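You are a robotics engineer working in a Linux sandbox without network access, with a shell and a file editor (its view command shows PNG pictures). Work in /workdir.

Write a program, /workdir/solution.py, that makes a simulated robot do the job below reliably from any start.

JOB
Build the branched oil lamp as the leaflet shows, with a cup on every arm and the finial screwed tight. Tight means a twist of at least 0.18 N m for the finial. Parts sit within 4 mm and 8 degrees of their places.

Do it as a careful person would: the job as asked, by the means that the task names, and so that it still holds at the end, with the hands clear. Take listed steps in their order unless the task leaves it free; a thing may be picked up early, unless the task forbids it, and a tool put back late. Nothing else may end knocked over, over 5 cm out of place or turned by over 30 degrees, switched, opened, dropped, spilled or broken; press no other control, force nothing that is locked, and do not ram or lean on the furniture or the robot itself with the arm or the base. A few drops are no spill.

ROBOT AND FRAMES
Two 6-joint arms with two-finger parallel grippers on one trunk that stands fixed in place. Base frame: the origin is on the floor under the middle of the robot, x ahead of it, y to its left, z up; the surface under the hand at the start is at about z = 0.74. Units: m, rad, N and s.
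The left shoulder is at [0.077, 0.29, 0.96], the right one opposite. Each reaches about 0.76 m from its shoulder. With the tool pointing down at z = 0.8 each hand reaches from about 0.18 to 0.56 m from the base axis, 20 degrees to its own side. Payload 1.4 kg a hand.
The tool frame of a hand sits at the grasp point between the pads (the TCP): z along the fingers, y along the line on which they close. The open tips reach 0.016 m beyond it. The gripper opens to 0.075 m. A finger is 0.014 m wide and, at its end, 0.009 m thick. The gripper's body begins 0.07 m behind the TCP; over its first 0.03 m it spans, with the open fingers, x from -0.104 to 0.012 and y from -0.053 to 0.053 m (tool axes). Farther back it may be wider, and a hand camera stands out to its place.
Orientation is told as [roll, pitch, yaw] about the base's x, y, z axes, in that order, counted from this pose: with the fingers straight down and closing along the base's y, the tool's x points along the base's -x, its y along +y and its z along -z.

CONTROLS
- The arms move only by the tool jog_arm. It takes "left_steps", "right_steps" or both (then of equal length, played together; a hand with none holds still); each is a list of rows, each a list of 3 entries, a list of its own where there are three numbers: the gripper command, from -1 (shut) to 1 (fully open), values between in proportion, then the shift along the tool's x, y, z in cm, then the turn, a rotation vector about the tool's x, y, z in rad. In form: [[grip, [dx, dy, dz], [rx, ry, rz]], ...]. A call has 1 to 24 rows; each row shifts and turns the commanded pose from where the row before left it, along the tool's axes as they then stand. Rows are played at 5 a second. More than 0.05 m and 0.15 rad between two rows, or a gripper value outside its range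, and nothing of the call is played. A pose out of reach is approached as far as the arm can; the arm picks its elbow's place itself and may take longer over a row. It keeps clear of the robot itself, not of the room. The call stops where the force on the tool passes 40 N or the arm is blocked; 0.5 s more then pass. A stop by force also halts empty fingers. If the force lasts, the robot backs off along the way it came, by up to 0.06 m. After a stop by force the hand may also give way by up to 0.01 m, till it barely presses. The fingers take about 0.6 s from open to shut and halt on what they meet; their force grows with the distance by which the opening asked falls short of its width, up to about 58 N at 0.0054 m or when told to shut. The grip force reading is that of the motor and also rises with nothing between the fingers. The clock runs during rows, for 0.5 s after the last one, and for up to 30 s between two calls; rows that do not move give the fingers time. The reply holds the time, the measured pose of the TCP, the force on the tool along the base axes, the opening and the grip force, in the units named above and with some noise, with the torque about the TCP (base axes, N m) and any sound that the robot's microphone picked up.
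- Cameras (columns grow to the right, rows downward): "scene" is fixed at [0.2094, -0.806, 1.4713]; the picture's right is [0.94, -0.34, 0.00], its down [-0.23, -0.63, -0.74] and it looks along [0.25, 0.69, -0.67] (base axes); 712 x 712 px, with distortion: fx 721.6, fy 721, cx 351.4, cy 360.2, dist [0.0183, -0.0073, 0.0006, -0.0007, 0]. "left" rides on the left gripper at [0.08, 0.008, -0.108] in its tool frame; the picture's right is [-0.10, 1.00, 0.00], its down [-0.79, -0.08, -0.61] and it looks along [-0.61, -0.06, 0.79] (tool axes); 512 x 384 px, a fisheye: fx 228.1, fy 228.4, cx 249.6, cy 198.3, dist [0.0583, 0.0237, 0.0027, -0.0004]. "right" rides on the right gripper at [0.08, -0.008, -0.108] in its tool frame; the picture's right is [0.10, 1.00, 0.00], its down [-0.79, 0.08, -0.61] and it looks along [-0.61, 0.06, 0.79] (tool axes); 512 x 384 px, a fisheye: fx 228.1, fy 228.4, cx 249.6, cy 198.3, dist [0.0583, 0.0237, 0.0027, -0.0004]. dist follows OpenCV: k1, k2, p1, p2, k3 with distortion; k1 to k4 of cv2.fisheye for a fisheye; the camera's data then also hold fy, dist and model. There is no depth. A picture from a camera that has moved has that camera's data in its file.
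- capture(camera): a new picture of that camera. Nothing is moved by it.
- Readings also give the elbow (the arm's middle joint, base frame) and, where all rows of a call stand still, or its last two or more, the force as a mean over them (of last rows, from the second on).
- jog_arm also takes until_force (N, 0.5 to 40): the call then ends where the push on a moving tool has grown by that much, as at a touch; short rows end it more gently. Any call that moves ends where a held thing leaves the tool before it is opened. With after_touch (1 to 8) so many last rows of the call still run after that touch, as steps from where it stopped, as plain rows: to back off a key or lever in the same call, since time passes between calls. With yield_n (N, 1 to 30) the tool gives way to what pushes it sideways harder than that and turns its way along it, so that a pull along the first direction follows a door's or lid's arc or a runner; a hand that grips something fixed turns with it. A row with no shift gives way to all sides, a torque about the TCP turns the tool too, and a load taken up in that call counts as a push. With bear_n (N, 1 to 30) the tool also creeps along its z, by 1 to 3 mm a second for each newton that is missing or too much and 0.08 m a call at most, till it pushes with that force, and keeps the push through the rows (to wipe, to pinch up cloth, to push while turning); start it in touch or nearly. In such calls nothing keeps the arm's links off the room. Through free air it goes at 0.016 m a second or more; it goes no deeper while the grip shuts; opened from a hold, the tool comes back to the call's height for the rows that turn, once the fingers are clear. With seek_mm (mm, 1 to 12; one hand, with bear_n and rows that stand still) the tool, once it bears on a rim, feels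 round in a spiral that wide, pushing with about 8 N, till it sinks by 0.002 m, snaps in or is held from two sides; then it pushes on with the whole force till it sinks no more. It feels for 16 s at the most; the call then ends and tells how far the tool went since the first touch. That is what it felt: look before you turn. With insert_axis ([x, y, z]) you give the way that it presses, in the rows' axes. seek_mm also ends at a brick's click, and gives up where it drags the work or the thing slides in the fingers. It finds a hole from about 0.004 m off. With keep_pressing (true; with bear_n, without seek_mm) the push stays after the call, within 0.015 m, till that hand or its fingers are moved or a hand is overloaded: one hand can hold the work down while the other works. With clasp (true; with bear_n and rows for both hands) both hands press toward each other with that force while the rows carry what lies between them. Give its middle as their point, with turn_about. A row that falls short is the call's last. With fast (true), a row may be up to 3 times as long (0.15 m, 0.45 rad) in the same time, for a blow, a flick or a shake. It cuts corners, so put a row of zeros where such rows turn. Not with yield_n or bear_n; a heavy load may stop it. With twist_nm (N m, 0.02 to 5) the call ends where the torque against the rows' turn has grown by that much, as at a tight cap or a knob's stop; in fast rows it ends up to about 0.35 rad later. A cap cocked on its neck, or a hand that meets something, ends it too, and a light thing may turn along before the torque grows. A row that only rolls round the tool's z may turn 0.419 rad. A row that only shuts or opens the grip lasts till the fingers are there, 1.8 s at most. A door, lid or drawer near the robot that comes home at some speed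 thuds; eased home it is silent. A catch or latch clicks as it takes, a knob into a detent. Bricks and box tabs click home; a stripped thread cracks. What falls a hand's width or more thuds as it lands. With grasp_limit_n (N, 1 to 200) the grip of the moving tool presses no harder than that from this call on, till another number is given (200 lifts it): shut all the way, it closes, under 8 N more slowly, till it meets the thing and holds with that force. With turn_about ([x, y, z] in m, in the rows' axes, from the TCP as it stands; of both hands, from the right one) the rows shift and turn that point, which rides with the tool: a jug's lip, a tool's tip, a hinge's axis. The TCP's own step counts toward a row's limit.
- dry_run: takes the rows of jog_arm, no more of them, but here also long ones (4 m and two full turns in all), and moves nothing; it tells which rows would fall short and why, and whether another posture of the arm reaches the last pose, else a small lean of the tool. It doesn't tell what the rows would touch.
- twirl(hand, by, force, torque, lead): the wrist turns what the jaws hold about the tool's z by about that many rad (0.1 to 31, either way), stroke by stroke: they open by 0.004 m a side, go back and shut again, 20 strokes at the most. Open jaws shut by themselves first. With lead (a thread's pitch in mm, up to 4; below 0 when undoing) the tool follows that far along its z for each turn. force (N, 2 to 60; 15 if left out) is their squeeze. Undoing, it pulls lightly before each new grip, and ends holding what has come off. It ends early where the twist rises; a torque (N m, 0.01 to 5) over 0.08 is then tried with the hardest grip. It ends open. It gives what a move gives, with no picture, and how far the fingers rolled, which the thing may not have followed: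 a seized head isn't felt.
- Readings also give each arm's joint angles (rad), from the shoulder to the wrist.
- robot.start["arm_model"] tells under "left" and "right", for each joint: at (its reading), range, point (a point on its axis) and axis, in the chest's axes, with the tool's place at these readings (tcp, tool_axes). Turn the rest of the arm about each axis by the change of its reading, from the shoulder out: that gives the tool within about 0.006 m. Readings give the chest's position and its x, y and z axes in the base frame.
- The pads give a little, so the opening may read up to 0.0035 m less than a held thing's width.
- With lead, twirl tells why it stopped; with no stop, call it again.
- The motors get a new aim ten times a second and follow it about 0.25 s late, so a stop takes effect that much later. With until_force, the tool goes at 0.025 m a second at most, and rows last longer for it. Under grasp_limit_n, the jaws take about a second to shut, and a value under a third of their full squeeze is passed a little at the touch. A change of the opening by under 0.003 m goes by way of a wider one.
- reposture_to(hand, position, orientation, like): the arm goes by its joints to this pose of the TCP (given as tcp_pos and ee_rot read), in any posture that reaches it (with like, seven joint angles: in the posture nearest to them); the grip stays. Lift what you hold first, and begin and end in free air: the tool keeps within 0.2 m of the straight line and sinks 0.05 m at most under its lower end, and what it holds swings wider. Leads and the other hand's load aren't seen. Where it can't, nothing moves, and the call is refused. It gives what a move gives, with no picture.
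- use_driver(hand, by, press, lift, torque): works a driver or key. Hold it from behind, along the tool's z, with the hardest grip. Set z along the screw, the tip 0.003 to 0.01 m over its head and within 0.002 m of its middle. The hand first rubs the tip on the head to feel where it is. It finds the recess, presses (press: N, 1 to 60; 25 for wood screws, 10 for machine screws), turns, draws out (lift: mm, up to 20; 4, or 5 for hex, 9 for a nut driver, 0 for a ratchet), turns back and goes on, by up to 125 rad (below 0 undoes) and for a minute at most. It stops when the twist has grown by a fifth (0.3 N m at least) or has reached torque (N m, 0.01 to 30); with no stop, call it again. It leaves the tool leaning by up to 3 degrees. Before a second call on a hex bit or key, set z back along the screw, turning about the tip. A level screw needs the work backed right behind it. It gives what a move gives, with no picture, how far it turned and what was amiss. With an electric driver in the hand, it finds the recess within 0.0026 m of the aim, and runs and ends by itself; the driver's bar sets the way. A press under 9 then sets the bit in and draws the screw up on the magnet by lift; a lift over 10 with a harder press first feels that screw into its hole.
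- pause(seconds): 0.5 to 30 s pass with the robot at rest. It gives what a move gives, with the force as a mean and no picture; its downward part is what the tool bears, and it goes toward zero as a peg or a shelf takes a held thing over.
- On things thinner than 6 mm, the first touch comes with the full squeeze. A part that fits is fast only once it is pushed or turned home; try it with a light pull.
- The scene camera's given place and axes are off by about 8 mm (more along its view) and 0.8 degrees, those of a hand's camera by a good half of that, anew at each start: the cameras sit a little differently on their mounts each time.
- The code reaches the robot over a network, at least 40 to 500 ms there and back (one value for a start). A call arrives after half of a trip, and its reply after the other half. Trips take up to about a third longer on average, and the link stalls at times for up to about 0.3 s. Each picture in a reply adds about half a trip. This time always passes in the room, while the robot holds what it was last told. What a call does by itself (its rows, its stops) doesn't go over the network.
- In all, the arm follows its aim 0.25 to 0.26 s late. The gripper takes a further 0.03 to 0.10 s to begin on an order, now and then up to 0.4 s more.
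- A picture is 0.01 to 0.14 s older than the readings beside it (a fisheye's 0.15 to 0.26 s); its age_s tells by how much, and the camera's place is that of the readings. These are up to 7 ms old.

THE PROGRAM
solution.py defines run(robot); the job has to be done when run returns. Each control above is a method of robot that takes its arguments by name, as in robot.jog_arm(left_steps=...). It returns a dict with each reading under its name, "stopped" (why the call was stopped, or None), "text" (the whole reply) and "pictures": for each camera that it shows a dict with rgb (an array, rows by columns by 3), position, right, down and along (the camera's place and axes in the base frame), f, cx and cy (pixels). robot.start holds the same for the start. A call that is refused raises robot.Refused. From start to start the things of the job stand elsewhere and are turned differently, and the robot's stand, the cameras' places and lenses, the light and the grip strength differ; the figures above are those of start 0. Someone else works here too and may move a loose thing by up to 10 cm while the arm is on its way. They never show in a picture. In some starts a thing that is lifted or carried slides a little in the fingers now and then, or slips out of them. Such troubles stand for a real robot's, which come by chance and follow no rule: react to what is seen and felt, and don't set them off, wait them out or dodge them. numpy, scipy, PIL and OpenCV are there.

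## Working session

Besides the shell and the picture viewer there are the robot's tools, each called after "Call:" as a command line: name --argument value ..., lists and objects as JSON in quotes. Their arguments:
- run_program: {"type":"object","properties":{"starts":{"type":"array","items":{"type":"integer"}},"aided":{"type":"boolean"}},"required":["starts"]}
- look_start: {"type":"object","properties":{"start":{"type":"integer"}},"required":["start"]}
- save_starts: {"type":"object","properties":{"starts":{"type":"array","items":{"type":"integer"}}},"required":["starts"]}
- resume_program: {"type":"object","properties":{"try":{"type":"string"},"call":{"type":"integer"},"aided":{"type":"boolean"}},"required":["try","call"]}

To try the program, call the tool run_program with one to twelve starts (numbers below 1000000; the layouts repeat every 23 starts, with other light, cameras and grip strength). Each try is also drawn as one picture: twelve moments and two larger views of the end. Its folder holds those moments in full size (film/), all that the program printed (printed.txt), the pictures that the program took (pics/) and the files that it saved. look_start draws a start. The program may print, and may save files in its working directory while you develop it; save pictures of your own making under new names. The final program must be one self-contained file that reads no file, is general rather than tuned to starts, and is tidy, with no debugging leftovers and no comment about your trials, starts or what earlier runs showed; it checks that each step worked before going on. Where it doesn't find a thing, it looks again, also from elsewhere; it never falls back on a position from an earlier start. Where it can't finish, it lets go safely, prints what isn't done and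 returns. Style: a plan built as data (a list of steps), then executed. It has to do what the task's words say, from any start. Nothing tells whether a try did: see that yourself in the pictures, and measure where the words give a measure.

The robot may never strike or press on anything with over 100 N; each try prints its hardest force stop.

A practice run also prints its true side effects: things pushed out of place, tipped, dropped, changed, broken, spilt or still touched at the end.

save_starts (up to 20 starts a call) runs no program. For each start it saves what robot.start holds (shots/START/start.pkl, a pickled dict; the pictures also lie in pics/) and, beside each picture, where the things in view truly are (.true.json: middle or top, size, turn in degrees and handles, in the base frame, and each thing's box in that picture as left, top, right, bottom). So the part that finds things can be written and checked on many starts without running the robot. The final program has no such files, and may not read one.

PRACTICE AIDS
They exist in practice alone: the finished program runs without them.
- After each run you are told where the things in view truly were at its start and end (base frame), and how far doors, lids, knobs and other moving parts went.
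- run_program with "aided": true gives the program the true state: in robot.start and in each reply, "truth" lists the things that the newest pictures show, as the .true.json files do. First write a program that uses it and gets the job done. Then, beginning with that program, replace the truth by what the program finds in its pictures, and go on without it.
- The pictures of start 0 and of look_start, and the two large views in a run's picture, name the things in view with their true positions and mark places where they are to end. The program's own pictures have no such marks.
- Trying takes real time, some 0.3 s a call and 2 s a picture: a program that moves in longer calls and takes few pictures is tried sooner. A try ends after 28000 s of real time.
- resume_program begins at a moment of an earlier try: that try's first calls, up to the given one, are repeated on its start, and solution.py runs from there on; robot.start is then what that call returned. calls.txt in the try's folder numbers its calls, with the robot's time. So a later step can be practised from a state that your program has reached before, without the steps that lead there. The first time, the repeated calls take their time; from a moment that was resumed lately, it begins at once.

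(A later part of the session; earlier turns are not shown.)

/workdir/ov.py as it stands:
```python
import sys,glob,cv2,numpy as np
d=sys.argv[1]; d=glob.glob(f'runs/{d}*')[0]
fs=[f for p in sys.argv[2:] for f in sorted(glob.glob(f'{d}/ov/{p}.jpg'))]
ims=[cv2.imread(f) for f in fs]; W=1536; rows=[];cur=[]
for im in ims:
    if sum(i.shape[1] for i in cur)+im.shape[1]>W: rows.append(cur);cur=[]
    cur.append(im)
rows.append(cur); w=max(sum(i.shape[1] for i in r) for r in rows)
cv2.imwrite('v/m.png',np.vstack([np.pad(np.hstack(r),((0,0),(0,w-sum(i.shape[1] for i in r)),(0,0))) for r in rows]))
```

```bash
cd /workdir; cut -c1-230 runs/017_start26/log.txt | head -150
```

```text
0|0 == find the parts
62|162  search 24 found [('straight hub', [599.0, -478.0, 749.0], 0.95), ('cross hub', [464.0, -577.0, 749.0], 0.91), ('cup', [475.0, 47.0, 754.0], 0.9)] missing {}
62|162    done real 123 cpu 43
62|162 checkpoint boot real 123 wait 80 cpu 43
62|162 == place the foot
62|162   plan_slides left cpu 0.8 38
62|162   plan_slides right cpu 0.6 13
62|162  > slide right grasp pinch [ 0.  0. 50.] z [-0.79  0.   -0.62] d 8.2
66|201   fit foot [-0.1 -0.   0.  -0.  -0.  -0. ] l=0.70 s=0.79/110 loc [1]
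66|201   fit foot [-0.3 -0.1  0.1  0.  -0.   9.8] l=0.63 s=0.81/109 | rod [-0.5 -0.2  0.1  0.1 -0.   9.8] l=-0.07 s=0.70/150 loc [1]
67|205    settle [-1.7  0.3 -0.5]
68|205   fit foot [ 0.3 -0.7 -0.   0.   0.   0.1] l=0.41 s=0.71/92 loc [1]
68|205   fit foot [-1.6  0.3  0.1  0.  -0.   8.8] l=0.36 s=0.53/92 | rod [-1.9  0.1  0.1  0.1 -0.1  8.8] l=-0.07 s=0.68/145 loc [1]
70|213    settle [-0.6 -0.3 -0.3] [-0.2  0.   0.9]
71|214   width 10.9 of 8.0
72|216   slid [ 29.04 -14.29   0.51] [ 7.3 -2.5 -2.5]
73|219   slid [-5.38 12.6   1.4 ] [10.9  3.8 -6.3]
74|220    glide [ 0.9 -0.6 -0.4] F [-2. -0. -5.] w 8.1 
76|223    glide [1.1 0.8 0.1] F [-0.  1. -2.] w 15.2 
84|242    done real 160 cpu 47
84|242 == mount dish 1 of 1
84|242   plan_direct right dish[ 575. -307.  751.] cpu 2.4 145
84|242   plan_direct left dish[ 575. -307.  751.] cpu 0.2 0
84|242  > pick right dish[ 575. -307.  751.] grasp pinch [ 0.  0. 16.] z [-0.11 -0.32 -0.94] d 10.8
88|254   fit dish [ 0.1 -0.  -0.1  0.  -0.   0.3] l=0.89 s=0.95/360 loc [1]
89|258    settle [-0.3 -0.1  0.2]
90|258   fit dish [ 0.  -0.  -0.1  0.  -0.   0. ] l=0.93 s=0.92/355 loc [1]
91|263    settle [-0.2 -0.1  0.6]
92|264   width 22.8 of 24.0
93|266    glide [-4.3  0.8 -4.9] F [-2. -1. -2.] w 22.8 
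94|266   fit dish [-0. -0. -0.  0. -0. -0.] l=0.98 s=1.00/271 loc [1]
94|266   plan_direct right dish[ 570. -307.  784.] cpu 0.4 62
94|266  > seat right dish pivot -0.66 drop 0.000 tilt 20
97|274   fit dish [-0.  0.  0. -0.  0.  0.] l=0.84 s=0.82/271 loc [1]
97|274   fit dish [-0.1  0.  -0.1  0.  -0.  -0. ] l=0.84 s=0.82/271 | rod [-0.5  0.1 -0.   0.   0.  -0.1] l=-0.14 s=0.76/128 loc [1]
97|274   off [ 1.36  0.71 23.54  0.33 -1.11  0.19]
98|279    settle [-0.8  0.  -0.2]
99|279   fit dish [ 0.  -0.1  0.  -0.1 -0.1  0. ] l=0.80 s=0.83/271 | rod [-0.1  0.3 -0.  -0.  -0.  -0.8] l=-0.03 s=0.66/110 loc [1]
99|279   off [ 0.3   0.74  4.39  0.27 -0.26  0.72]
100|284    glide [ 0.3  0.3 -0.9] F [1. 0. 0.] w 22.8 
101|288    glide [-0.2 -0.3 -0.8] F [-1.  0. -1.] w 22.8 
102|294    glide [-0.5 -0.3 -0.6] F [-1. -0. -1.] w 22.8 
106|299   fit dish [-0.7 -2.4  0.   0.   0.1  0. ] l=0.57 s=0.74/235 loc [1]
107|305    STOP jog_arm stopped in row 13 (right hand): the force on the tool changed by as much as was asked; the commanded pose now lies on the row's line, as far along as the tool got
107|305    glide [-1.6 -3.4  1.9] F [0. 0. 1.] w 21.5 stopped in row 13 (right hand): the force on the tool changed by as much as was asked; the commanded pose now lies on the row's line, as far along as the tool got
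107|305   end [ 2.29  3.54  0.8   0.69 -0.92 -0.64]
109|308    glide [-1.5  0.3 -1.4] F [ 2.  1. -1.] w 30.7 
110|308   fit dish [-0.3  0.9  0.1  0.1 -0.1 -0.1] l=0.25 s=0.69/318 loc [1]
110|308   sits [ 0.24 -0.27  0.52 -0.33  0.35 -2.36]
110|308    done real 208 cpu 53
110|308    truth [('drip dish', [0.358, -0.084, 0.775], 0)]
110|308 == mount short baluster 1 of 1
110|308   plan_direct right short baluster[ 577. -187.  755.] cpu 1.2 159
110|308   plan_direct left short baluster[ 577. -187.  755.] cpu 0.2 0
110|308  > pick right short baluster[ 577. -187.  755.] grasp pinch [ 0.  0. 15.] z [-0.16 -0.25 -0.96] d 7.8
114|318   fit short baluster [ 0.   0.  -0.1  0.  -0.  -0.1] l=0.91 s=0.92/136 loc [1]
116|326    settle [-1.7 -0.4 -2.7] [-0.7 -0.3 -1. ]
117|326   fit short baluster [ 0.   0.1 -0.1  0.  -0.   0.4] l=0.88 s=0.88/141 loc [1]
118|330    settle [-0.6 -0.1  0. ]
119|332   width 34.5 of 35.8
120|333    glide [-4.4 -0.7 -5.3] F [ 1.  1. -3.] w 34.5 
121|333   fit short baluster [-0.1  0.1 -0.1  0.   0.1  0. ] l=0.83 s=0.88/101 loc [1]
121|333   plan_direct right short baluster[ 571. -187.  787.] cpu 0.5 69
121|333  > seat right short baluster pivot -0.75 drop 0.000 tilt 17
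124|341   fit short baluster [-0.  0. -0.  0.  0.  0.] l=0.86 s=0.89/102 loc [1]
124|341   fit short baluster [ 0.   0.1 -0.  -0.1 -0.  -0. ] l=0.86 s=0.89/102 | rod [ 0.6 -0.3 -0.   0.  -0.  -1. ] l=-0.07 s=0.86/217 loc [1]
124|341   off [ 0.92 -1.17 23.25  0.9  -1.25  0.88]
125|345    settle [ 0.1 -0.6 -0.2]
126|345   fit short baluster [-0.1  0.1 -0.1  0.2  0.   0. ] l=0.77 s=0.85/101 | rod [ 0.1  0.3  0.  -0.   0.  -0.6] l=-0.14 s=0.82/191 loc [1]
126|345   off [-0.05  0.66  3.95 -0.15  0.01  0.75]
127|350    glide [-0.2 -0.2 -0.2] F [-0. -1. -1.] w 34.5 
128|354    glide [-0.1 -0.7 -0.2] F [-1. -1. -3.] w 34.4 
129|360    glide [0.2 0.6 0.1] F [-0. -0. -2.] w 34.4 
133|365   fit short baluster [-0.2 -0.6 -0.2 -0.5 -0.4  0. ] l=0.61 s=0.50/43 loc [1]
135|374    glide [0.2 0.7 1.1] F [-2. -2.  1.] w 33.9 
135|374   end [-0.22 -0.62  0.09 -0.34 -0.73 -0.51]
137|377    glide [4.5 2.4 2.4] F [-1.  0. -1.] w 43.1 
138|377   fit short baluster [-0.   1.  -0.  -0.7 -0.1 -1. ] l=0.72 s=0.80/64 loc [0]
138|377   sits [-0.08 -0.17 -0.    1.88 -0.52 -1.07]
138|377    done real 261 cpu 57
138|377    truth [('short baluster', [0.359, -0.084, 0.801], 0)]
138|377 == mount cross hub 1 of 1
138|377   plan_direct right cross hub[ 464. -577.  749.] cpu 0.8 47
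138|377   plan_direct left cross hub[ 464. -577.  749.] cpu 0.2 0
138|377  > pick right cross hub[ 464. -577.  749.] grasp pinch [ 0.  0. 10.] z [-0.33  0.   -0.94] d 11.0
142|390   fit cross hub [ 0.   0.   0.1  0.  -0.   0.1] l=0.82 s=0.76/166 loc [1]
143|394    settle [-0.2  1.   0.2]
144|394   fit cross hub [ 0.  -0.1  0.   0.  -0.  -0.2] l=0.78 s=0.74/196 loc [1]
147|406    settle [-1.2  0.4 -2.3] [0.  0.5 1.6] [ 0.5 -0.1 -0.6]
148|407   width 57.8 of 58.2
149|409    glide [-5.3  2.5 -9.6] F [-3.  3. -4.] w 57.8 
150|409   fit cross hub [-0.1  0.1 -0.3  0.2  0.1  0. ] l=0.82 s=0.74/164 loc [1]
150|409   plan_direct right cross hub[ 458. -576.  776.] cpu 0.3 155
150|409  > seat right cross hub pivot -0.00 drop 0.008 tilt 18
153|417   fit cross hub [-0.2  0.  -0.  -0.1 -0.   0. ] l=0.44 s=0.66/150 loc [1]
153|417   fit cross hub [-0.  0. -0.  0. -0.  0.] l=0.44 s=0.67/150 | rod [0. 0. 0. 0. 0. 0.] l=0.00 s=0.00/0 loc [1]
153|417   off [ 5.95 -2.   18.02 -1.53 -2.94  0.66]
155|425    settle [-1.4 -0.3  0.6] [ 0.1 -0.3  0.1]
156|425   fit cross hub [-0.   0.1  0.3  0.5 -0.  -0. ] l=0.45 s=0.77/159 | rod [0. 0. 0. 0. 0. 0.] l=0.00 s=0.00/0 loc [1]
156|425   off [ 0.06  0.37  4.74 -0.19  0.47 -0.24]
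157|430    glide [ 1.   3.4 10.3] F [ 1. -0.  3.] w 57.8 
158|431    glide [-1.7 -1.5  0.9] F [ 0. -0. -4.] w 57.8 
158|431 checkpoint 158 real 301 wait 242 cpu 60
158|431 PRINT mount cross hub 1 of 1: the cross hub does not go on the rod
158|431 == find the parts
158|431 == place the foot
158|431 == mount dish 1 of 1
158|431 == mount short baluster 1 of 1
158|431 == mount cross hub 1 of 1
158|431   plan_direct right cross hub[354. -92. 993.] cpu 0.4 164
158|431  > seat right cross hub pivot -0.00 drop 0.008 tilt 19
160|436   fit cross hub [0.  0.1 0.3 0.5 0.  0. ] l=0.45 s=0.73/159 loc [1]
160|436   fit cross hub [-0.   0.1  0.2  0.2  0.  -0. ] l=0.46 s=0.74/159 | rod [0. 0. 0. 0. 0. 0.] l=0.00 s=0.00/0 loc [1]
160|436   off [ 1.3  -0.9  24.26  0.14 -0.42 -0.2 ]
161|440    settle [-0.4  0.2  0.5]
162|440   fit cross hub [-0.1  0.1  0.2  0.4  0.1  0. ] l=0.46 s=0.80/150 | rod [0. 0. 0. 0. 0. 0.] l=0.00 s=0.00/0 loc [1]
162|440   off [-0.34 -0.29  4.87 -0.21  0.4   0.28]
163|445    glide [ 1.7  3.6 10.5] F [ 2. -1.  1.] w 57.8 
164|446    glide [ 1.  -0.2  0.4] F [-0. -0. -4.] w 57.8 
164|446 checkpoint 164 real 314 wait 254 cpu 61
164|446 PRINT mount cross hub 1 of 1: the cross hub does not go on the rod
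164|446 == find the parts
164|446   plan_stagings right cross hub[358. -91. 993.] cpu 0.2 50
164|446  > put_down right
167|455   fit cross hub [-0.1  0.1  0.  -0.3 -0.5 -0.2] l=0.84 s=0.78/156 loc [1]
168|459    settle [-0.3 -0.2 -0.2]
169|461    glide [ 0.2 -0.4  0.9] F [-3.  1. -1.] w 57.8 
171|463    glide [-3.   0.6  6.6] F [-5. -1. -1.] w 65.0 
172|463   fit cross hub [-0.   0.2  0.  -0.   0.  -0.3] l=0.79 s=0.73/182 loc [1]
172|463    done real 326 cpu 62
172|463    truth []
172|463 == place the foot
172|463 == mount dish 1 of 1
172|463 == mount short baluster 1 of 1
172|463 == mount cross hub 1 of 1
172|463   plan_direct right cross hub[ 344. -321.  749.] cpu 1.6 159
172|463   plan_direct left cross hub[ 344. -321.  749.] cpu 0.2 0
172|463  > pick right cross hub[ 344. -321.  749.] grasp pinch [ 0.  0. 10.] z [-0.34  0.   -0.94] d 10.5
175|470   fit cross hub [-0.2 -0.1  0.1  0.   0.   0.2] l=0.80 s=0.72/175 loc [1]
176|475    settle [0.3 0.1 0.3]
177|475   fit cross hub [-0. -0.  0.  0. -0.  0.] l=0.86 s=0.82/165 loc [1]
178|479    settle [-0.1  0.3  0.1]
179|481   width 58.2 of 58.2
180|482    glide [ 3.5  0.3 -5.4] F [-1. -0. -4.] w 58.2 
181|482   fit cross hub [ 0.  -0.1 -0.1 -0.2 -0.1  0. ] l=0.83 s=0.78/151 loc [1]
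181|482   plan_direct right cross hub[ 348. -322.  782.] cpu 0.3 152
181|482  > seat right cross hub pivot -0.00 drop 0.008 tilt 18
184|490   fit cross hub [ 0.  -0.1 -0.4 -0.2  0.  -0. ] l=0.46 s=0.73/160 loc [1]
184|490   fit cross hub [-0.  -0.  -0.  -0.1  0.1 -0. ] l=0.45 s=0.73/161 | rod [0. 0. 0. 0. 0. 0.] l=0.00 s=0.00/0 loc [1]
184|490   off [ 5.76 -4.02 15.39 -1.42 -4.91 -0.14]
```

View /workdir/runs/017_start27/film.png

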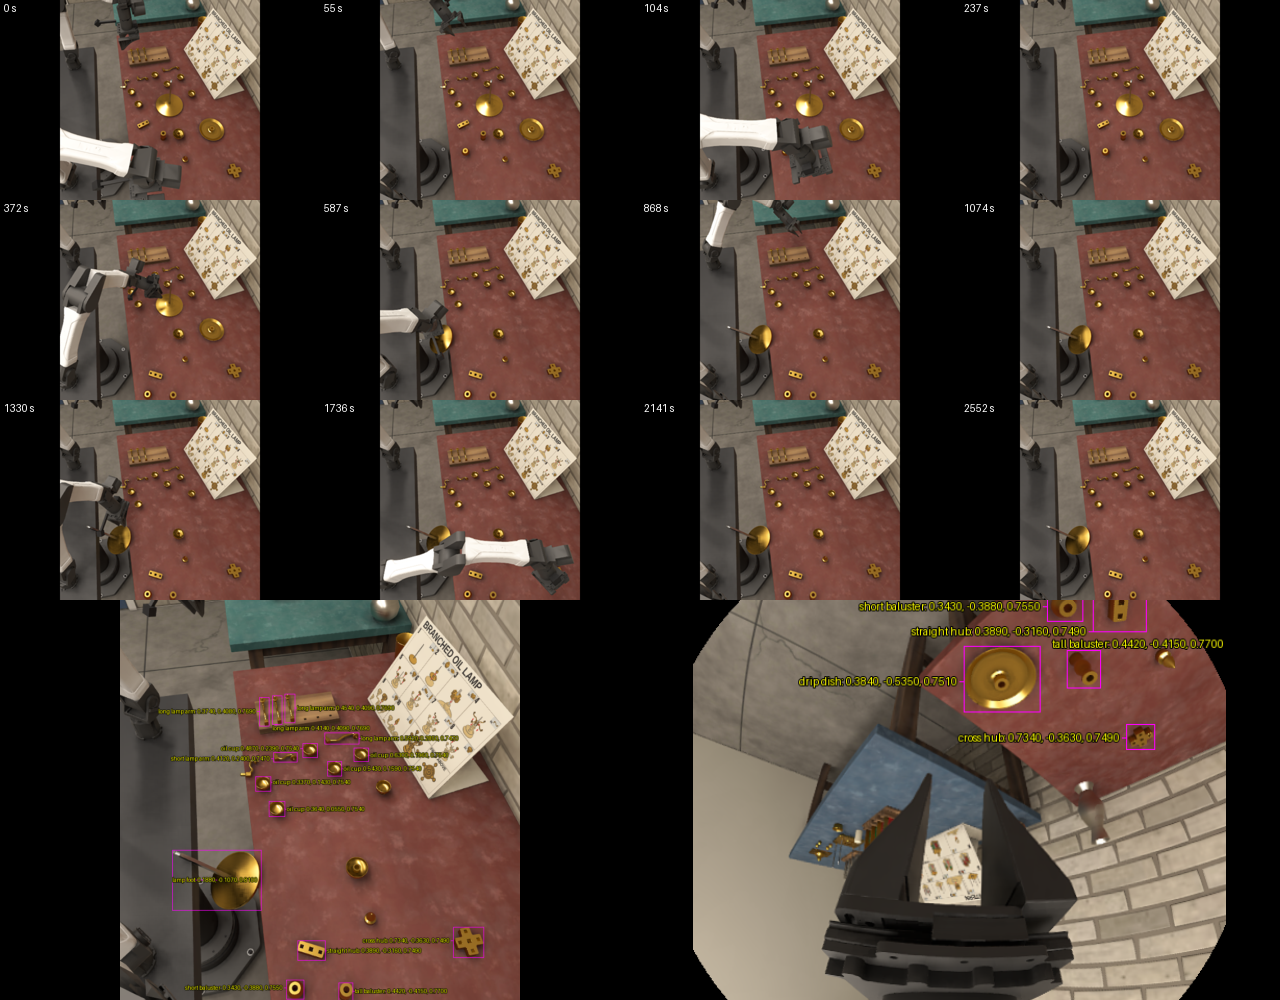

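```bash
cd /workdir && grep -n "" runs/017_start27/log.txt | awk -F'[:|]' '$2>=118 && $2<=196' | cut -d: -f2- | cut -c1-200 | grep -v "== "; ls runs/017_start27 runs/017_start27/film
```

```text
119|354   fit tall baluster [-0.  0. -0.  0.  0. -0.] l=0.86 s=0.85/85 loc [1]
120|358    settle [ 0.6 -0.1 -0.2]
121|360    glide [0.2 0.5 0.5] F [-0.  0.  0.] w 26.5 
123|363    glide [ 1.6 -0.4  2.3] F [ 2. -0. -1.] w 33.3 
124|363   fit tall baluster [ 0.1  0.  -0.1 -0.  -0.   0. ] l=0.77 s=0.64/147 loc [1]
124|363   plan_slides left cpu 0.5 16
124|363   plan_slides right cpu 0.5 37
124|363  > slide right grasp pinch [ 0.  0. 65.] z [-0.87  0.   -0.49] d 3.5
128|375   fit foot [-0.2  0.   0.1 -0.  -0.  -0.1] l=0.24 s=0.66/193 loc [1]
128|375   fit foot [-0.1 -0.   0.1 -0.  -0.  -1.9] l=0.25 s=0.65/192 | rod [-0.1 -0.1  0.1  0.  -0.  -1.9] l=0.05 s=0.90/155 loc [1]
129|380    settle [ 0.1 -1.  -1.4]
130|380   fit foot [-0.2  0.2  0.1  0.   0.   0. ] l=0.14 s=0.52/243 loc [1]
130|380   fit foot [-0.1  0.1  0.1  0.   0.   1. ] l=0.13 s=0.52/244 | rod [-0.1  0.   0.1  0.   0.   1. ] l=0.06 s=0.95/114 loc [1]
132|390    settle [0.4 0.7 1.3] [-0.9 -0.4 -0.3]
133|391   width 8.0 of 8.0
135|398   slid [-8.3   6.51  0.99] [  7.1   9.  -10.5]
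136|400   slid [-9.96  3.69 -0.14] [-11.2   3.3   9.9]
137|401    glide [-1.1  1.7  0.4] F [-2.  1.  1.] w 7.9 
139|404    glide [-0.3 -0.1  0.8] F [ 1.  1. -2.] w 14.7 
148|428    done real 267 cpu 53
148|428   plan_direct right dish[ 704. -158.  751.] cpu 0.3 1
148|428   plan_direct left dish[ 704. -158.  751.] cpu 0.2 0
148|428  > pick right dish[ 704. -158.  751.] grasp pinch [ 0.  0. 16.] z [ 0.58  0.35 -0.73] d 11.7
152|440   fit dish [-0.  -0.  -0.  -0.   0.1 -0. ] l=0.88 s=0.93/393 loc [1]
153|445    settle [ 0.9 -0.2  1.4]
154|445   fit dish [-0. -0. -0.  0.  0. -0.] l=0.84 s=0.88/389 loc [1]
157|458    settle [-0.8 -0.3 -2.6] [1.8 0.5 1.5] [-0.9 -0.1  0.4]
158|460   width 23.3 of 24.0
159|461    glide [-5.7 -1.9 -9.9] F [ 5.  2. -2.] w 23.3 
160|461   fit dish [-0.   0.2 -0.   0.   0.   0.1] l=0.78 s=0.78/320 loc [1]
160|461   plan_direct right dish[ 697. -159.  779.] cpu 0.5 81
160|461  > seat right dish pivot -0.27 drop 0.000 tilt 42
163|470   fit dish [-0.  -0.2  0.  -0.1 -0.  -0. ] l=0.67 s=0.70/317 loc [1]
163|470   fit dish [ 0.1  0.3 -0.   0.1  0.   0. ] l=0.68 s=0.70/318 | rod [-0.6 -1.1  0.   0.  -0.  -3.4] l=-0.06 s=0.43/181 loc [1]
163|470   off [-3.46  1.06 22.47  0.01  1.53  3.13]
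164|474    settle [-0.4 -0.2  0.1]
165|474   fit dish [0.1 0.6 0.  0.1 0.3 0. ] l=0.67 s=0.71/318 | rod [-0.8 -1.8 -0.   0.  -0.  -2.6] l=-0.03 s=0.39/159 loc [1]
165|474   off [1.44 2.18 4.45 0.66 0.41 2.9 ]
166|479    settle [-0.6  0.2 -0. ]
167|479   fit dish [ 0.4  0.3 -0.  -0.  -0.3  0. ] l=0.66 s=0.72/320 | rod [-0.6 -1.1 -0.   0.  -0.  -3. ] l=-0.06 s=0.52/159 loc [1]
167|479   off [ 1.35  0.38  2.59 -0.21 -0.03  2.88]
168|484    settle [ 0.5 -0.5 -0.5]
169|484   fit dish [ 0.2  0.1 -0.  -0.2 -0.3  0. ] l=0.67 s=0.74/320 | rod [-0.7 -0.6 -0.   0.  -0.  -2.1] l=-0.00 s=0.50/151 loc [1]
169|484   off [ 1.28  0.39  2.55 -0.16 -0.23  2.21]
170|488    settle [-0.4  0.5  0.3]
171|488   fit dish [ 0.1 -0.2  0.1  0.   0.1 -0. ] l=0.66 s=0.75/321 | rod [-0.7 -0.5 -0.   0.  -0.  -1.7] l=0.04 s=0.55/149 loc [1]
171|488   off [ 1.26 -0.59  3.17  0.02 -0.19  1.41]
172|493    glide [ 4.6  3.9 10.4] F [ 0. -1.  1.] w 23.3 
173|495    glide [-1.7 -1.4  1.1] F [-2. -1. -4.] w 23.3 
173|495 checkpoint 173 real 312 wait 257 cpu 56
173|495 PRINT mount dish 1 of 1: the dish does not go on the rod
173|495   plan_direct right dish[ 351. -106.  996.] cpu 0.4 70
173|495  > seat right dish pivot -0.26 drop 0.000 tilt 42
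175|500   fit dish [-0.  -0.2  0.  -0.1 -0.1  0. ] l=0.64 s=0.73/321 loc [1]
175|500   fit dish [-0.1  0.3 -0.1  0.2  0.1  0.1] l=0.66 s=0.75/323 | rod [ 0.7  0.3  0.  -0.   0.   0.5] l=0.00 s=0.44/190 loc [1]
175|500   off [-2.06  0.76 23.68  0.2   0.14 -0.22]
176|505    settle [0.6 0.6 0.5]
177|505   fit dish [ 0.   0.1  0.2 -0.1 -0.   0. ] l=0.67 s=0.74/322 | rod [-0.4 -1.3 -0.   0.   0.   0.6] l=-0.03 s=0.49/166 loc [1]
177|505   off [ 2.16  1.01  4.41 -0.01 -0.02 -0.4 ]
178|510    settle [-0.7  0.1 -0.3]
179|510   fit dish [-0.1  0.1 -0.   0.1  0.1  0. ] l=0.67 s=0.73/320 | rod [0.1 0.2 0.  0.  0.  0.5] l=-0.03 s=0.45/162 loc [1]
179|510   off [-0.4   0.64  2.88  0.25 -0.03 -0.42]
180|515    glide [ 4.4  3.5 10.3] F [-0. -0.  2.] w 23.2 
181|516    glide [0.2 0.1 1.6] F [-3.  0. -4.] w 23.2 
181|516 checkpoint 181 real 329 wait 272 cpu 58
181|516 PRINT mount dish 1 of 1: the dish does not go on the rod
181|516   plan_stagings right dish[ 353. -106.  996.] cpu 0.9 50
181|516  > put_down right
184|526   fit dish [-0.1 -0.   0.   0.   0.   0. ] l=0.77 s=0.77/320 loc [1]
185|531    settle [ 0.3  0.4 -0.7]
186|533    glide [-0.2 -0.4  0.9] F [0. 1. 1.] w 23.2 
188|536    glide [ 3.8 -3.8  5.1] F [ 2. -1. -2.] w 30.9 
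189|536   fit dish [ 0.7 -0.4 -0.2  0.   0.   3.8] l=0.81 s=0.93/392 loc [1]
189|536    done real 347 cpu 60
189|536   plan_slides left cpu 0.7 36
189|536   plan_slides right cpu 0.7 20
189|536  > slide left grasp pinch [ 0.  0. 50.] z [ 0.    0.86 -0.5 ] d 3.1
193|548   fit foot [ 1.  -0.1 -0.   0.   0.  -0.1] l=0.17 s=0.25/263 loc [0]
194|551    glide [-2.1  1.4 -1.1] F [ 1. -0. -1.] w 24.3 
194|551 checkpoint 194 real 357 wait 296 cpu 62
194|551 PRINT place the foot: the foot is not where it was
runs/017_start27:
calls.txt
ck_173.pkl
ck_181.pkl
ck_194.pkl
ck_boot.pkl
film
film.png
log.txt
moves.pkl
ov
pics
printed.txt
solution.py

runs/017_start27/film:
00_0s.png
01_55s.png
02_104s.png
03_237s.png
04_372s.png
05_587s.png
06_868s.png
07_1074s.png
08_1330s.png
09_1736s.png
10_2141s.png
11_2552s.png
```

```bash
cd /workdir && python3 ov.py 017_start26 0066 0068 0097 0099 0124 0126 0153 0156
```

```text
(no output)
```

View /workdir/v/m.png

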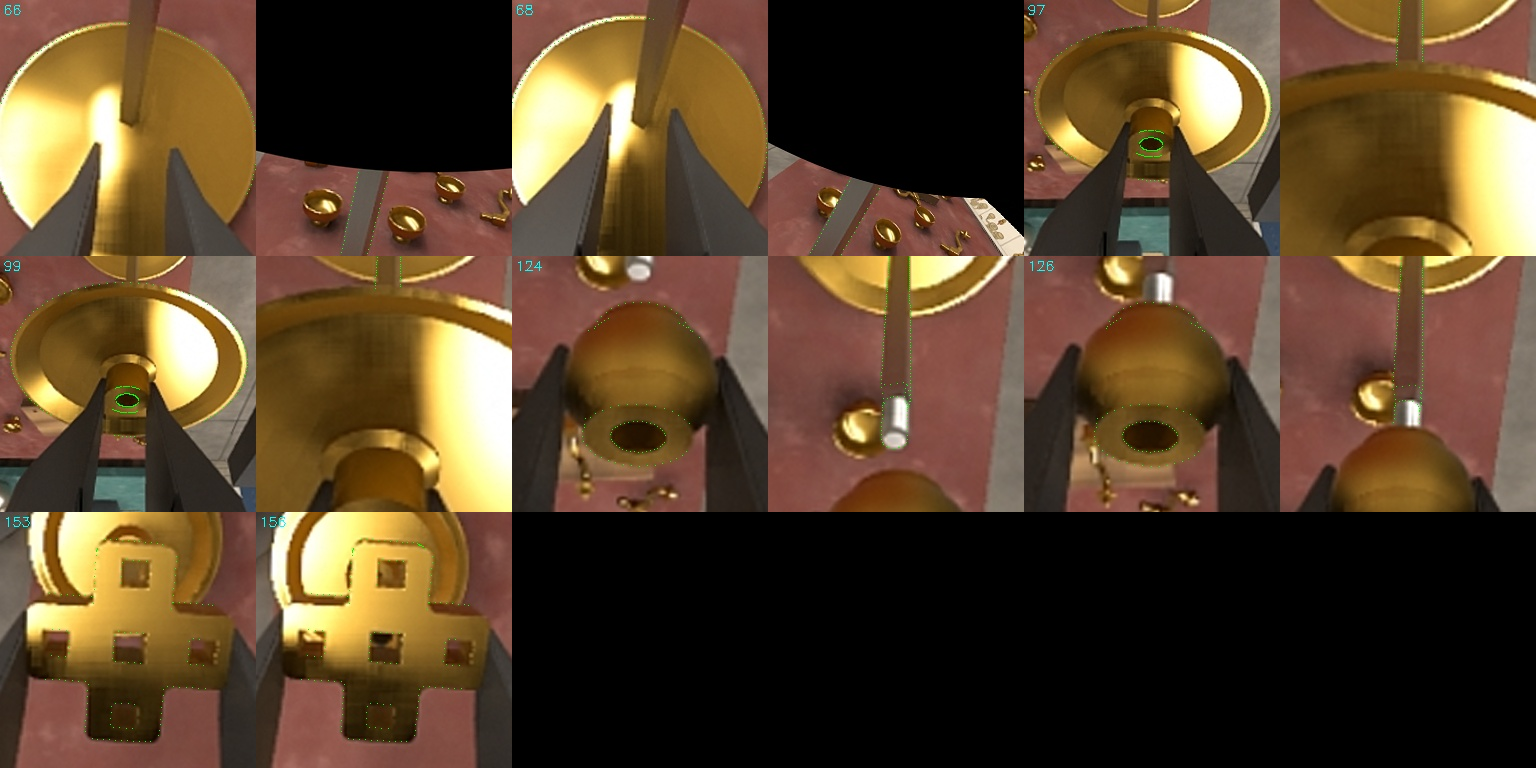

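```bash
cd /workdir && python3 ov.py 017_start27 0163 0165 0171 0179 0193; cp v/m.png v/m1.png; ls runs/017_start27/pics | awk -F_ '$1>=140 && $1<=194' | grep png | tr '\n' ' '; cat mont.py; sed -n 178,195p runs/017_start27/calls.txt | cut -c1-200
```

```text
140_right.png 143_right.png 148_right.png 152_right.png 157_right.png 162_right.png 164_right.png 177_right.png 181_right.png 184_right.png 189_right.png 191_right.png import sys,pickle,cv2,numpy as np
def mont(ims,path,cols=4,labels=None):
    ims=[im.copy() for im in ims]
    h=max(i.shape[0] for i in ims); w=max(i.shape[1] for i in ims)
    rows=(len(ims)+cols-1)//cols
    out=np.zeros((rows*h,cols*w,3),np.uint8)
    for k,im in enumerate(ims):
        y,x=(k//cols)*h,(k%cols)*w
        out[y:y+im.shape[0],x:x+im.shape[1]]=im if im.ndim==3 else im[...,None]
        if labels: cv2.putText(out,str(labels[k]),(x+4,y+16),0,0.55,(0,255,255),1,cv2.LINE_AA)
    cv2.imwrite(path,out[...,::-1])
if __name__=='__main__':
    L=pickle.load(open(sys.argv[1],'rb')); idx=eval(sys.argv[2]) if len(sys.argv)>2 else range(len(L))
    mont([L[i]['pic']['rgb'] for i in idx],'v/m.png',int(sys.argv[3]) if len(sys.argv)>3 else 4,[f"{i} {L[i]['tag']}" for i in idx])
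178 509.7 s jog_arm
179 510.0 s capture
180 514.9 s jog_arm
181 516.3 s jog_arm
182 523.3 s jog_arm
183 526.5 s jog_arm
184 526.8 s capture
185 531.2 s jog_arm
186 532.7 s jog_arm
187 533.9 s jog_arm
188 535.5 s jog_arm
189 535.7 s capture
190 539.0 s jog_arm
191 544.6 s jog_arm
192 548.4 s jog_arm
193 548.6 s capture
194 550.7 s jog_arm
195 556.7 s jog_arm
```

View /workdir/v/m1.png

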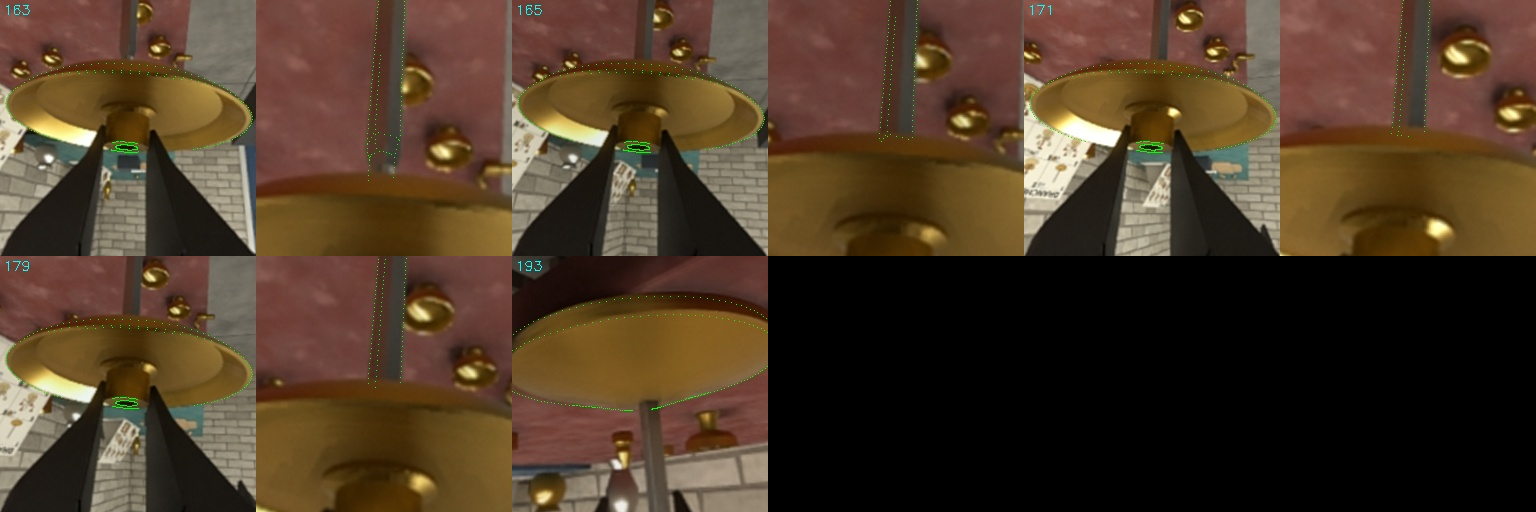

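```bash
cd /workdir && cat src/cam.py | sed -n 1,166p | grep -v '^\s*$' | head -150
```

```text
# ---------------------------------------------------------------- cameras
class Lens:
    """Projection between camera coordinates and pixels, for both lens models."""
    def __init__(self, picture):
        self.f = np.array([picture['f'], picture.get('fy', picture['f'])], float)
        self.c = np.array([picture['cx'], picture['cy']], float)
        self.k = np.array(picture.get('dist', np.zeros(5)), float)
        self.fisheye = picture.get('model') == 'fisheye'
        self.height, self.width = picture['rgb'].shape[:2]
        self._grid = None
    def project(self, X):
        x, y, z = X[..., 0], X[..., 1], X[..., 2]
        k = self.k
        if self.fisheye:
            r = np.sqrt(x * x + y * y) + 1e-12
            t = np.minimum(np.arctan2(r, z), 1.6)
            t2 = t * t
            s = t * (1 + t2 * (k[0] + t2 * (k[1] + t2 * (k[2] + t2 * k[3])))) / r
            u, v = x * s, y * s
        else:
            z = np.maximum(z, 1e-3)
            x, y = np.clip(x / z, -1.5, 1.5), np.clip(y / z, -1.5, 1.5)
            r2 = x * x + y * y
            s = 1 + r2 * (k[0] + r2 * (k[1] + r2 * k[4]))
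            u = x * s + 2 * k[2] * x * y + k[3] * (r2 + 2 * x * x)
            v = y * s + 2 * k[3] * x * y + k[2] * (r2 + 2 * y * y)
        return np.stack([u * self.f[0] + self.c[0], v * self.f[1] + self.c[1]], -1)
    def rays(self, uv):
        d = (np.asarray(uv, float) - self.c) / self.f
        k = self.k
        if self.fisheye:
            r = np.linalg.norm(d, axis=-1) + 1e-12
            t = r.copy()
            for _ in range(8):
                t2 = t * t
                t -= (t * (1 + t2 * (k[0] + t2 * (k[1] + t2 * (k[2] + t2 * k[3])))) - r) / (
                    1 + t2 * (3 * k[0] + t2 * (5 * k[1] + t2 * (7 * k[2] + t2 * 9 * k[3]))))
            return np.concatenate([d * (np.sin(t) / r)[..., None], np.cos(t)[..., None]], -1)
        X = np.concatenate([d, np.ones(d.shape[:-1] + (1,))], -1)
        for _ in range(5):
            X[..., :2] += d - (self.project(X) - self.c) / self.f
        return unit(X)
    @property
    def grid(self):
        """The ray of every pixel."""
        if self._grid is None:
            self._grid = self.rays(np.stack(np.meshgrid(np.arange(self.width), np.arange(self.height)), -1))
        return self._grid
def stated_pose(picture):
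    u, _, vt = np.linalg.svd(np.c_[picture['right'], picture['down'], picture['along']])
    return pose(u @ vt, picture['position'])
def pixel_rates(lens, X):
    """How the pixels of camera-frame points X move as the points do: (N, 2, 3)."""
    base = lens.project(X)
    return base, np.stack([(lens.project(X + 1e-6 * e) - base) * 1e6 for e in np.eye(3)], -1)
def point_rates(X):
    """How points X move under a small twist of their frame: (N, 3, 6)."""
    J = np.zeros((len(X), 3, 6))
    J[:, :, :3] = np.eye(3)
    J[:, :, 3:] = np.cross(np.eye(3)[None], X[:, None, :]).transpose(0, 2, 1)
    return J
def spread(millimetres, degrees, at=np.eye(4)):
    """Information matrix of a pose that is known to so many mm and degrees, in the frame in which it is given."""
    sigma = np.r_[np.broadcast_to(millimetres, 3) * 1e-3, np.radians(np.broadcast_to(degrees, 3))]
    root = np.kron(np.eye(2), at[:3, :3])
    root[:3, 3:] = np.cross(at[:3, 3], at[:3, :3].T).T
    return root.T @ (root / sigma[:, None] ** 2)
def loosened(information, millimetres, degrees):
    return np.linalg.inv(np.linalg.inv(information) + np.linalg.inv(spread(millimetres, degrees)))
class Guess:
    """An uncertain pose."""
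    def __init__(self, at, information):
        self.at, self.information = at, information
class View:
    """A picture with its camera's pose and what its colours show."""
    def __init__(self, picture, lens, camera, side):
        self.lens, self.at, self.side = lens, camera, side
        self.information = spread(15, 3)
        self.rgb = np.asarray(picture['rgb'])
        self.hidden = np.zeros(self.rgb.shape[:2], bool)
        self.tint = None
        self.marks = None
    @cached_property
    def clear(self):
        """One where the picture shows the room, away from its border and the gripper."""
        lit = cv2.morphologyEx((self.rgb.max(-1) > 12).astype(np.uint8), cv2.MORPH_CLOSE, np.ones((9, 9), np.uint8))
        return cv2.erode(lit * ~self.hidden, np.ones((5, 5), np.uint8), borderValue=0).astype(np.float32)
    @cached_property
    def shades(self):
        """Red, green and blue from zero to one, and how much like brass each pixel is."""
        rgb = cv2.GaussianBlur(self.rgb.astype(np.float32), (0, 0), 0.5) / 255
        return np.dstack([rgb, self.brass])
    @cached_property
    def brass(self):
        red, yellow = self.ratios(0.5)
        return np.clip(yellow / 0.7, 0, 1)
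    @cached_property
    def evidence(self):
        """From one where the picture shows brass to minus one where it shows something else; zero where it is blind."""
        yellow, green = self.ratios(0.5)[1], self.rgb[..., 1].copy()
        ground = cv2.morphologyEx(cv2.medianBlur(yellow, 5), cv2.MORPH_CLOSE, np.ones((9, 9)))
        ground = np.clip(cv2.morphologyEx(ground, cv2.MORPH_OPEN, np.ones((25, 25))), 0, 0.34)
        brass = np.clip((yellow - ground * np.clip((215.0 - green) / 30, 0, 1) - 0.1) / 0.25, 0, 1)
        glare = np.clip((green / (cv2.medianBlur(green, 31) + 1.0) - 1.2) / 0.2, 0, 1) * (yellow > -0.1)
        glare = np.maximum(glare, self.rgb[..., 0] > 252) * cv2.dilate(brass, np.ones((7, 7)))
        return ((2 * np.maximum(brass, 0.8 * glare) - 1) * self.clear).astype(np.float32)
    def ratios(self, blur=0.0):
        """Log of red over green and of green over blue, counted from the table's colour."""
        rgb = self.rgb.astype(np.float32)
        light = np.log((cv2.GaussianBlur(rgb, (0, 0), blur) if blur else rgb) + 4)
        red, yellow = light[..., 0] - light[..., 1], light[..., 1] - light[..., 2]
        if self.tint is None:
            reddish = (red > 0.35) & (yellow < 0.3) & (rgb[..., 0] > 50)
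            enough = reddish.sum() > 2000
            self.tint = (np.median(red[reddish]), np.median(yellow[reddish])) if enough else (0.5, 0.13)
        return red - self.tint[0], yellow - self.tint[1]
    def table(self):
        red, yellow = self.ratios(0.8)
        return (np.abs(red) < 0.15) & (np.abs(yellow) < 0.09) & (self.rgb[..., 0] > 45) & ~self.hidden
    def pixels(self, points):
        return self.lens.project(apply(inv(self.at), points))
    def sample(self, image, points, outside=0):
        """The image's values where the points lie in the picture."""
        uv = self.pixels(points).reshape(-1, 2)
        return sample(image, uv, outside).reshape(np.shape(points)[:-1] + image.shape[2:])
def sample(image, uv, outside=0):
    """Bilinear samples of an image at any number of pixels (N, 2)."""
    n = len(uv)
    padded = np.zeros((-(-max(n, 1) // 1024) * 1024, 2), np.float32)
    padded[:n] = uv
    out = cv2.remap(image, padded.reshape(-1, 1024, 2), None, cv2.INTER_LINEAR,
                    borderMode=cv2.BORDER_CONSTANT, borderValue=outside)
    return out.reshape((-1,) + image.shape[2:])[:n]
```

```bash
cd /workdir && cat src/table.py | grep -v '^\s*$'
```

```text
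# ---------------------------------------------------------------- the table's mottling as a map
class TableMap:
    """A mosaic of the table top, by which a picture tells where its camera truly is."""
    CORNER, CELL, SHAPE, TILE = np.array([0.12, -0.88]), 0.001, (720, 1600), 8
    def __init__(self, views):
        self.total, self.weight, self.texture = np.zeros((3,) + self.SHAPE, np.float32)
        for view in views:
            self.add(view)
    def points(self, cells):
        cells = np.asarray(cells, float)
        return np.concatenate([self.CORNER + cells * self.CELL, np.full(cells.shape[:-1] + (1,), TABLE)], -1)
    def flatten(self, view, camera):
        """The picture laid on the table: the window it covers, its texture, and the worth of each cell."""
        t = self.TILE
        rows, cols = np.meshgrid(*(np.arange(n // t) * t + (t - 1) / 2 for n in self.SHAPE), indexing='ij')
        X = apply(inv(camera), self.points(np.stack([rows, cols], -1)))
        uv = view.lens.project(X).astype(np.float32)
        grain = (X * X).sum(-1) / max(camera[2, 3] - TABLE, 0.01) / view.lens.f[0]
        bare = cv2.erode(view.table().astype(np.uint8), np.ones((5, 5), np.uint8))
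        i, j = np.nonzero(cv2.remap(bare, uv, None, cv2.INTER_NEAREST) * (grain < 0.0035))
        if len(i) < 20:
            return None
        box = np.s_[max(i.min() - 2, 0):i.max() + 3, max(j.min() - 2, 0):j.max() + 3]
        window = tuple(slice(b.start * t, b.start * t + n * t) for b, n in zip(box, grain[box].shape))
        uv = cv2.resize(uv[box], None, fx=t, fy=t, interpolation=cv2.INTER_LINEAR)
        grain = cv2.resize(grain[box].astype(np.float32), None, fx=t, fy=t)
        shade = cv2.GaussianBlur(np.log(view.rgb[..., 1:].sum(-1, dtype=np.float32) + 8), (0, 0), 0.6)
        shade = cv2.remap(shade, uv, None, cv2.INTER_LINEAR)
        seen = cv2.remap(bare, uv, None, cv2.INTER_NEAREST) * (grain < 0.0035).astype(np.uint8)
        seen = cv2.erode(seen, np.ones((5, 5), np.uint8)).astype(np.float32)
        fine, coarse = (cv2.GaussianBlur(shade * seen, (0, 0), s) / (cv2.GaussianBlur(seen, (0, 0), s) + 1e-4)
                        for s in (1.3, 5.0))
        return window, np.clip(fine - coarse, -0.08, 0.08) * seen, seen / (grain * 1000 + 1) ** 4
    def add(self, view):
        flat = self.flatten(view, view.at)
        if flat:
            window, texture, worth = flat
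            self.total[window] += texture * worth
            self.weight[window] += worth
            self.texture[window] = self.total[window] / (self.weight[window] + 1e-9)
    def match(self, view, camera, half, reach, step, likeness=0.5, most=260):
        """Patches of the mosaic found again in the picture: their cells and their pixels."""
        flat = self.flatten(view, camera)
        if not flat:
            return np.zeros((0, 2), int), np.zeros((0, 2))
        window, texture, worth = flat
        known, corner, rim = self.texture[window], np.array([w.start for w in window]), half + reach
        shared = cv2.blur(((worth > 0) & (self.weight[window] > 0)).astype(np.float32), (2 * half + 1,) * 2)
        first = -corner % step
        cells = np.argwhere(shared[first[0]::step, first[1]::step] > 0.55) * step + first
        cells = cells[::1 + len(cells) // most]
        if not len(cells):
            return cells, np.zeros((0, 2))
        side, span = 2 * half + 1, 2 * reach + 1
        size, n = (fft.next_fast_len(2 * rim + 1, True),) * 2, np.arange(len(cells))
        energy = cv2.boxFilter(texture * texture, -1, (side, side), normalize=False, borderType=cv2.BORDER_CONSTANT)
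        patch, area, energy = (sliding_window_view(np.pad(image, r), (2 * r + 1,) * 2)[cells[:, 0], cells[:, 1]]
                               for image, r in ((known, half), (texture, rim), (energy, reach)))
        c = fft.irfft2(fft.rfft2(area, size) * np.conj(fft.rfft2(patch, size)), size)[:, :span, :span]
        c /= np.sqrt(np.maximum(energy, 1e-3) * (patch * patch).sum((1, 2), keepdims=True) + 1e-9)
        peak = np.stack(np.unravel_index(c.reshape(len(c), -1).argmax(1), (span, span)), -1)
        a, b = np.clip(peak, 1, span - 2).T
        top = c[n, a, b]
        fraction = [(lo - hi) / (2 * (lo + hi) - 4 * top - 1e-9)
                    for lo, hi in ((c[n, a - 1, b], c[n, a + 1, b]), (c[n, a, b - 1], c[n, a, b + 1]))]
        good = (top > likeness) & (peak[:, 0] == a) & (peak[:, 1] == b)
        found = self.points((cells + corner + peak - reach + np.transpose(fraction))[good])
        return cells[good] + corner, view.lens.project(apply(inv(camera), found))
    def locate(self, view, wide=False):
        """Corrects the view's camera pose by the mosaic; tells whether that worked."""
        stages = ((24, 48, 32, 6.0), (20, 12, 24, 1.5)) if wide else ((18, 9, 20, 1.5),)
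        camera = view.at
        for half, reach, step, slack in stages + ((14, 3, 16, 0.4),):
            cells, uv = self.match(view, camera, half, reach, step)
            if len(cells) < 10:
                return False
            for scale in (4 * slack, 2 * slack, slack, slack, slack):
                X = apply(inv(camera), self.points(cells))
                at, rates = pixel_rates(view.lens, X)
                J, miss = -rates @ point_rates(X), at - uv
                weight = 1 / (1 + (miss ** 2).sum(1) / scale ** 2) ** 2 / 0.5 ** 2
                H = np.einsum('n,nia,nib->ab', weight, J, J) + view.information
                pull = np.einsum('n,nia,ni->a', weight, J, miss) + view.information @ untwist(inv(view.at) @ camera)
                camera = camera @ twist(-np.linalg.solve(H, pull))
        good = np.linalg.norm(miss, axis=1) < 0.8
        if good.sum() < max(10, 0.4 * len(good)):
            return False
        view.at, view.information, view.marks = camera, loosened(H, 0.15, 0.03), (cells[good], uv[good])
        return True
    def adjust(self, views):
        """Bundle adjustment of the views' cameras and of the table's patches that they share."""
        matches = [self.match(v, v.at, 14, 4, 24, likeness=0.6, most=10000) for v in views]
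        owner = np.concatenate([np.full(len(cells), k) for k, (cells, _) in enumerate(matches)])
        uv = np.vstack([m[1] for m in matches])
        cells, patch = np.unique(np.vstack([m[0] for m in matches]), axis=0, return_inverse=True)
        patch, points, n = patch.ravel(), self.points(cells), len(views)
        cameras = np.array([v.at for v in views])
        columns = np.c_[owner[:, None] * 6 + np.arange(6), 6 * n + patch[:, None] * 2 + np.arange(2)]
        for scale in (1.0, 1.0, 0.5, 0.3, 0.3, 0.3):
            back = inv(cameras)[owner]
            X = np.einsum('nij,nj->ni', back[:, :3, :3], points[patch]) + back[:, :3, 3]
            at, rates = pixel_rates(views[0].lens, X)
            weight = 1 / np.sqrt(1 + ((at - uv) ** 2).sum(1) / scale ** 2)
            J = np.concatenate([-rates @ point_rates(X), (rates @ back[:, :3, :3])[..., :2]], -1)
            J = sparse.csr_matrix(((J * weight[:, None, None]).ravel(),
                                   (np.repeat(np.arange(2 * len(X)), 8), np.repeat(columns, 2, 0).ravel())),
                                  shape=(2 * len(X), 6 * n + 2 * len(points)))
            step = -spsolve((J.T @ J + 30 * sparse.eye(J.shape[1])).tocsc(), J.T @ ((at - uv) * weight[:, None]).ravel())
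            cameras = cameras @ np.array([twist(x) for x in step[:6 * n].reshape(n, 6)])
            points[:, :2] += step[6 * n:].reshape(-1, 2)
        for view, camera in zip(views, cameras):
            view.at = camera
# ---------------------------------------------------------------- where the hand truly is
MOUNT = {'left': twist(np.array([0.0801, 0.0078, -0.1075, -0.4972, -0.5468, 1.6012])),
         'right': twist(np.array([0.0799, -0.0082, -0.1078, -0.5345, -0.4838, 1.4146]))}
LINK_MASSES = ((1, 1.2, (0, 0, 0.13)), (2, 1.0, (0.12, 0, 0.05)), (3, 0.45, (0.04, 0, -0.06)),
               (4, 0.4, (0, 0, -0.03)), (5, 0.7, (-0.044, 0, -0.09)))
def gravity_torques(side, q):
    frames, s = link_frames(side, q), SIGN[side]
    axes = [-s * frames[0][..., :3, 2]] + [f[..., :3, 1] for f in frames[1:4]] + [s * frames[4][..., :3, 0]]
    torque = np.zeros(np.shape(q))
    for link, mass, centre in LINK_MASSES:
        at = frames[link][..., :3, :3] @ np.array(centre, float) + frames[link][..., :3, 3]
        for j in range(1, min(link, 4) + 1):
            arm = at - frames[j][..., :3, 3]
            torque[..., j] += 9.81 * mass * (arm[..., 0] * axes[j][..., 1] - arm[..., 1] * axes[j][..., 0])
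    return torque
class Linkage:
    """The true pose of a hand and its camera, from the motors' readings.
    Its numbers: the joints' offsets, the lean of the arm's base, the camera's seat, and each joint's
    sag and play under weight."""
    DEG, MM = np.radians(1), 0.001
    USUAL = np.r_[np.zeros(18), np.array([0, .04, .02, .2, .03, 0, 0, 0, 0, .2, .13, 0]) * DEG]
    DOUBT = np.r_[np.array([.5, .7, .7, 3, 1.5, 1.5]) * DEG, [3 * MM] * 3, np.array([.7, 1.2, .3]) * DEG,
                  [4 * MM] * 3, [.6 * DEG] * 3,
                  np.array([.001, .03, .05, .08, .06, .001, .001, .001, .001, .1, .07, .001]) * DEG]
    def __init__(self, side):
        self.side, self.numbers, self.sightings = side, self.USUAL.copy(), []
    def base(self, x):
        return shift(*shoulder(self.side)) @ twist(x[6:12]) @ shift(*-shoulder(self.side))
    def bend(self, q, x, torque=None):
        torque = gravity_torques(self.side, q) if torque is None else torque
        return x[:6] + x[18:24] * torque + x[24:] * np.tanh(torque / 0.15)
    def frames(self, q):
        base = self.base(self.numbers)
        return [base @ f for f in link_frames(self.side, q + self.bend(q, self.numbers))]
    def tool(self, q):
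        return self.frames(q)[5]
    def joints(self, tool):
        """The readings at which the hand truly stands at this pose, and their room."""
        x = self.numbers
        q, room = inverse(self.side, inv(self.base(x)) @ tool)
        return q - self.bend(q, x), room
    @property
    def mount(self):
        return MOUNT[self.side] @ twist(self.numbers[12:18])
    def misfit(self, x, cameras, q, torque):
        """How the cameras of the sightings differ from the model's, in units of its usual error."""
        model = self.base(x) @ forward(self.side, q + self.bend(q, x, torque)) @ MOUNT[self.side] @ twist(x[12:18])
        turn = Rotation.from_matrix(cameras[:, :3, :3] @ np.swapaxes(model[:, :3, :3], 1, 2)).as_rotvec()
        return np.c_[(cameras[:, :3, 3] - model[:, :3, 3]) / 0.0005, turn / 0.0015].ravel()
    def record(self):
        q = np.array([v.q for v in self.sightings])
        return np.array([v.at for v in self.sightings]), q, gravity_torques(self.side, q)
    def believable(self):
        """Drops the sightings that the model is far from explaining, and gives the rest."""
        if self.sightings:
            worst = np.abs(self.misfit(self.numbers, *self.record())).reshape(-1, 6).max(1)
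            self.sightings = [view for view, miss in zip(self.sightings, worst) if miss < 15]
        return self.sightings
def calibrate(linkages):
    """Fits the linkages to their sightings, and shifts, turns and scales the sightings to suit."""
    records, middle = [k.record() for k in linkages], np.array([0.45, 0, TABLE])
    def regauged(cameras, g):
        out = cameras.copy()
        out[:, :3, 3] = (out[:, :3, 3] - middle) * (1 + 0.03 * g[3])
        return pose(spin(2, 0.05 * g[2]), middle + [0.03 * g[0], 0.03 * g[1], 0]) @ out
    def misfit(y):
        return np.concatenate([k.misfit(k.USUAL + x * k.DOUBT, regauged(r[0], y), *r[1:])
                               for k, r, x in zip(linkages, records, y[4:].reshape(len(linkages), -1))] + [y])
    y = least_squares(misfit, np.zeros(4 + len(linkages) * len(Linkage.USUAL)),
                      loss='soft_l1', f_scale=2.0, max_nfev=25).x
    for k, r, x in zip(linkages, records, y[4:].reshape(len(linkages), -1)):
        k.numbers = k.USUAL + x * k.DOUBT
        for view, camera in zip(k.sightings, regauged(r[0], y)):
            view.at = camera
```

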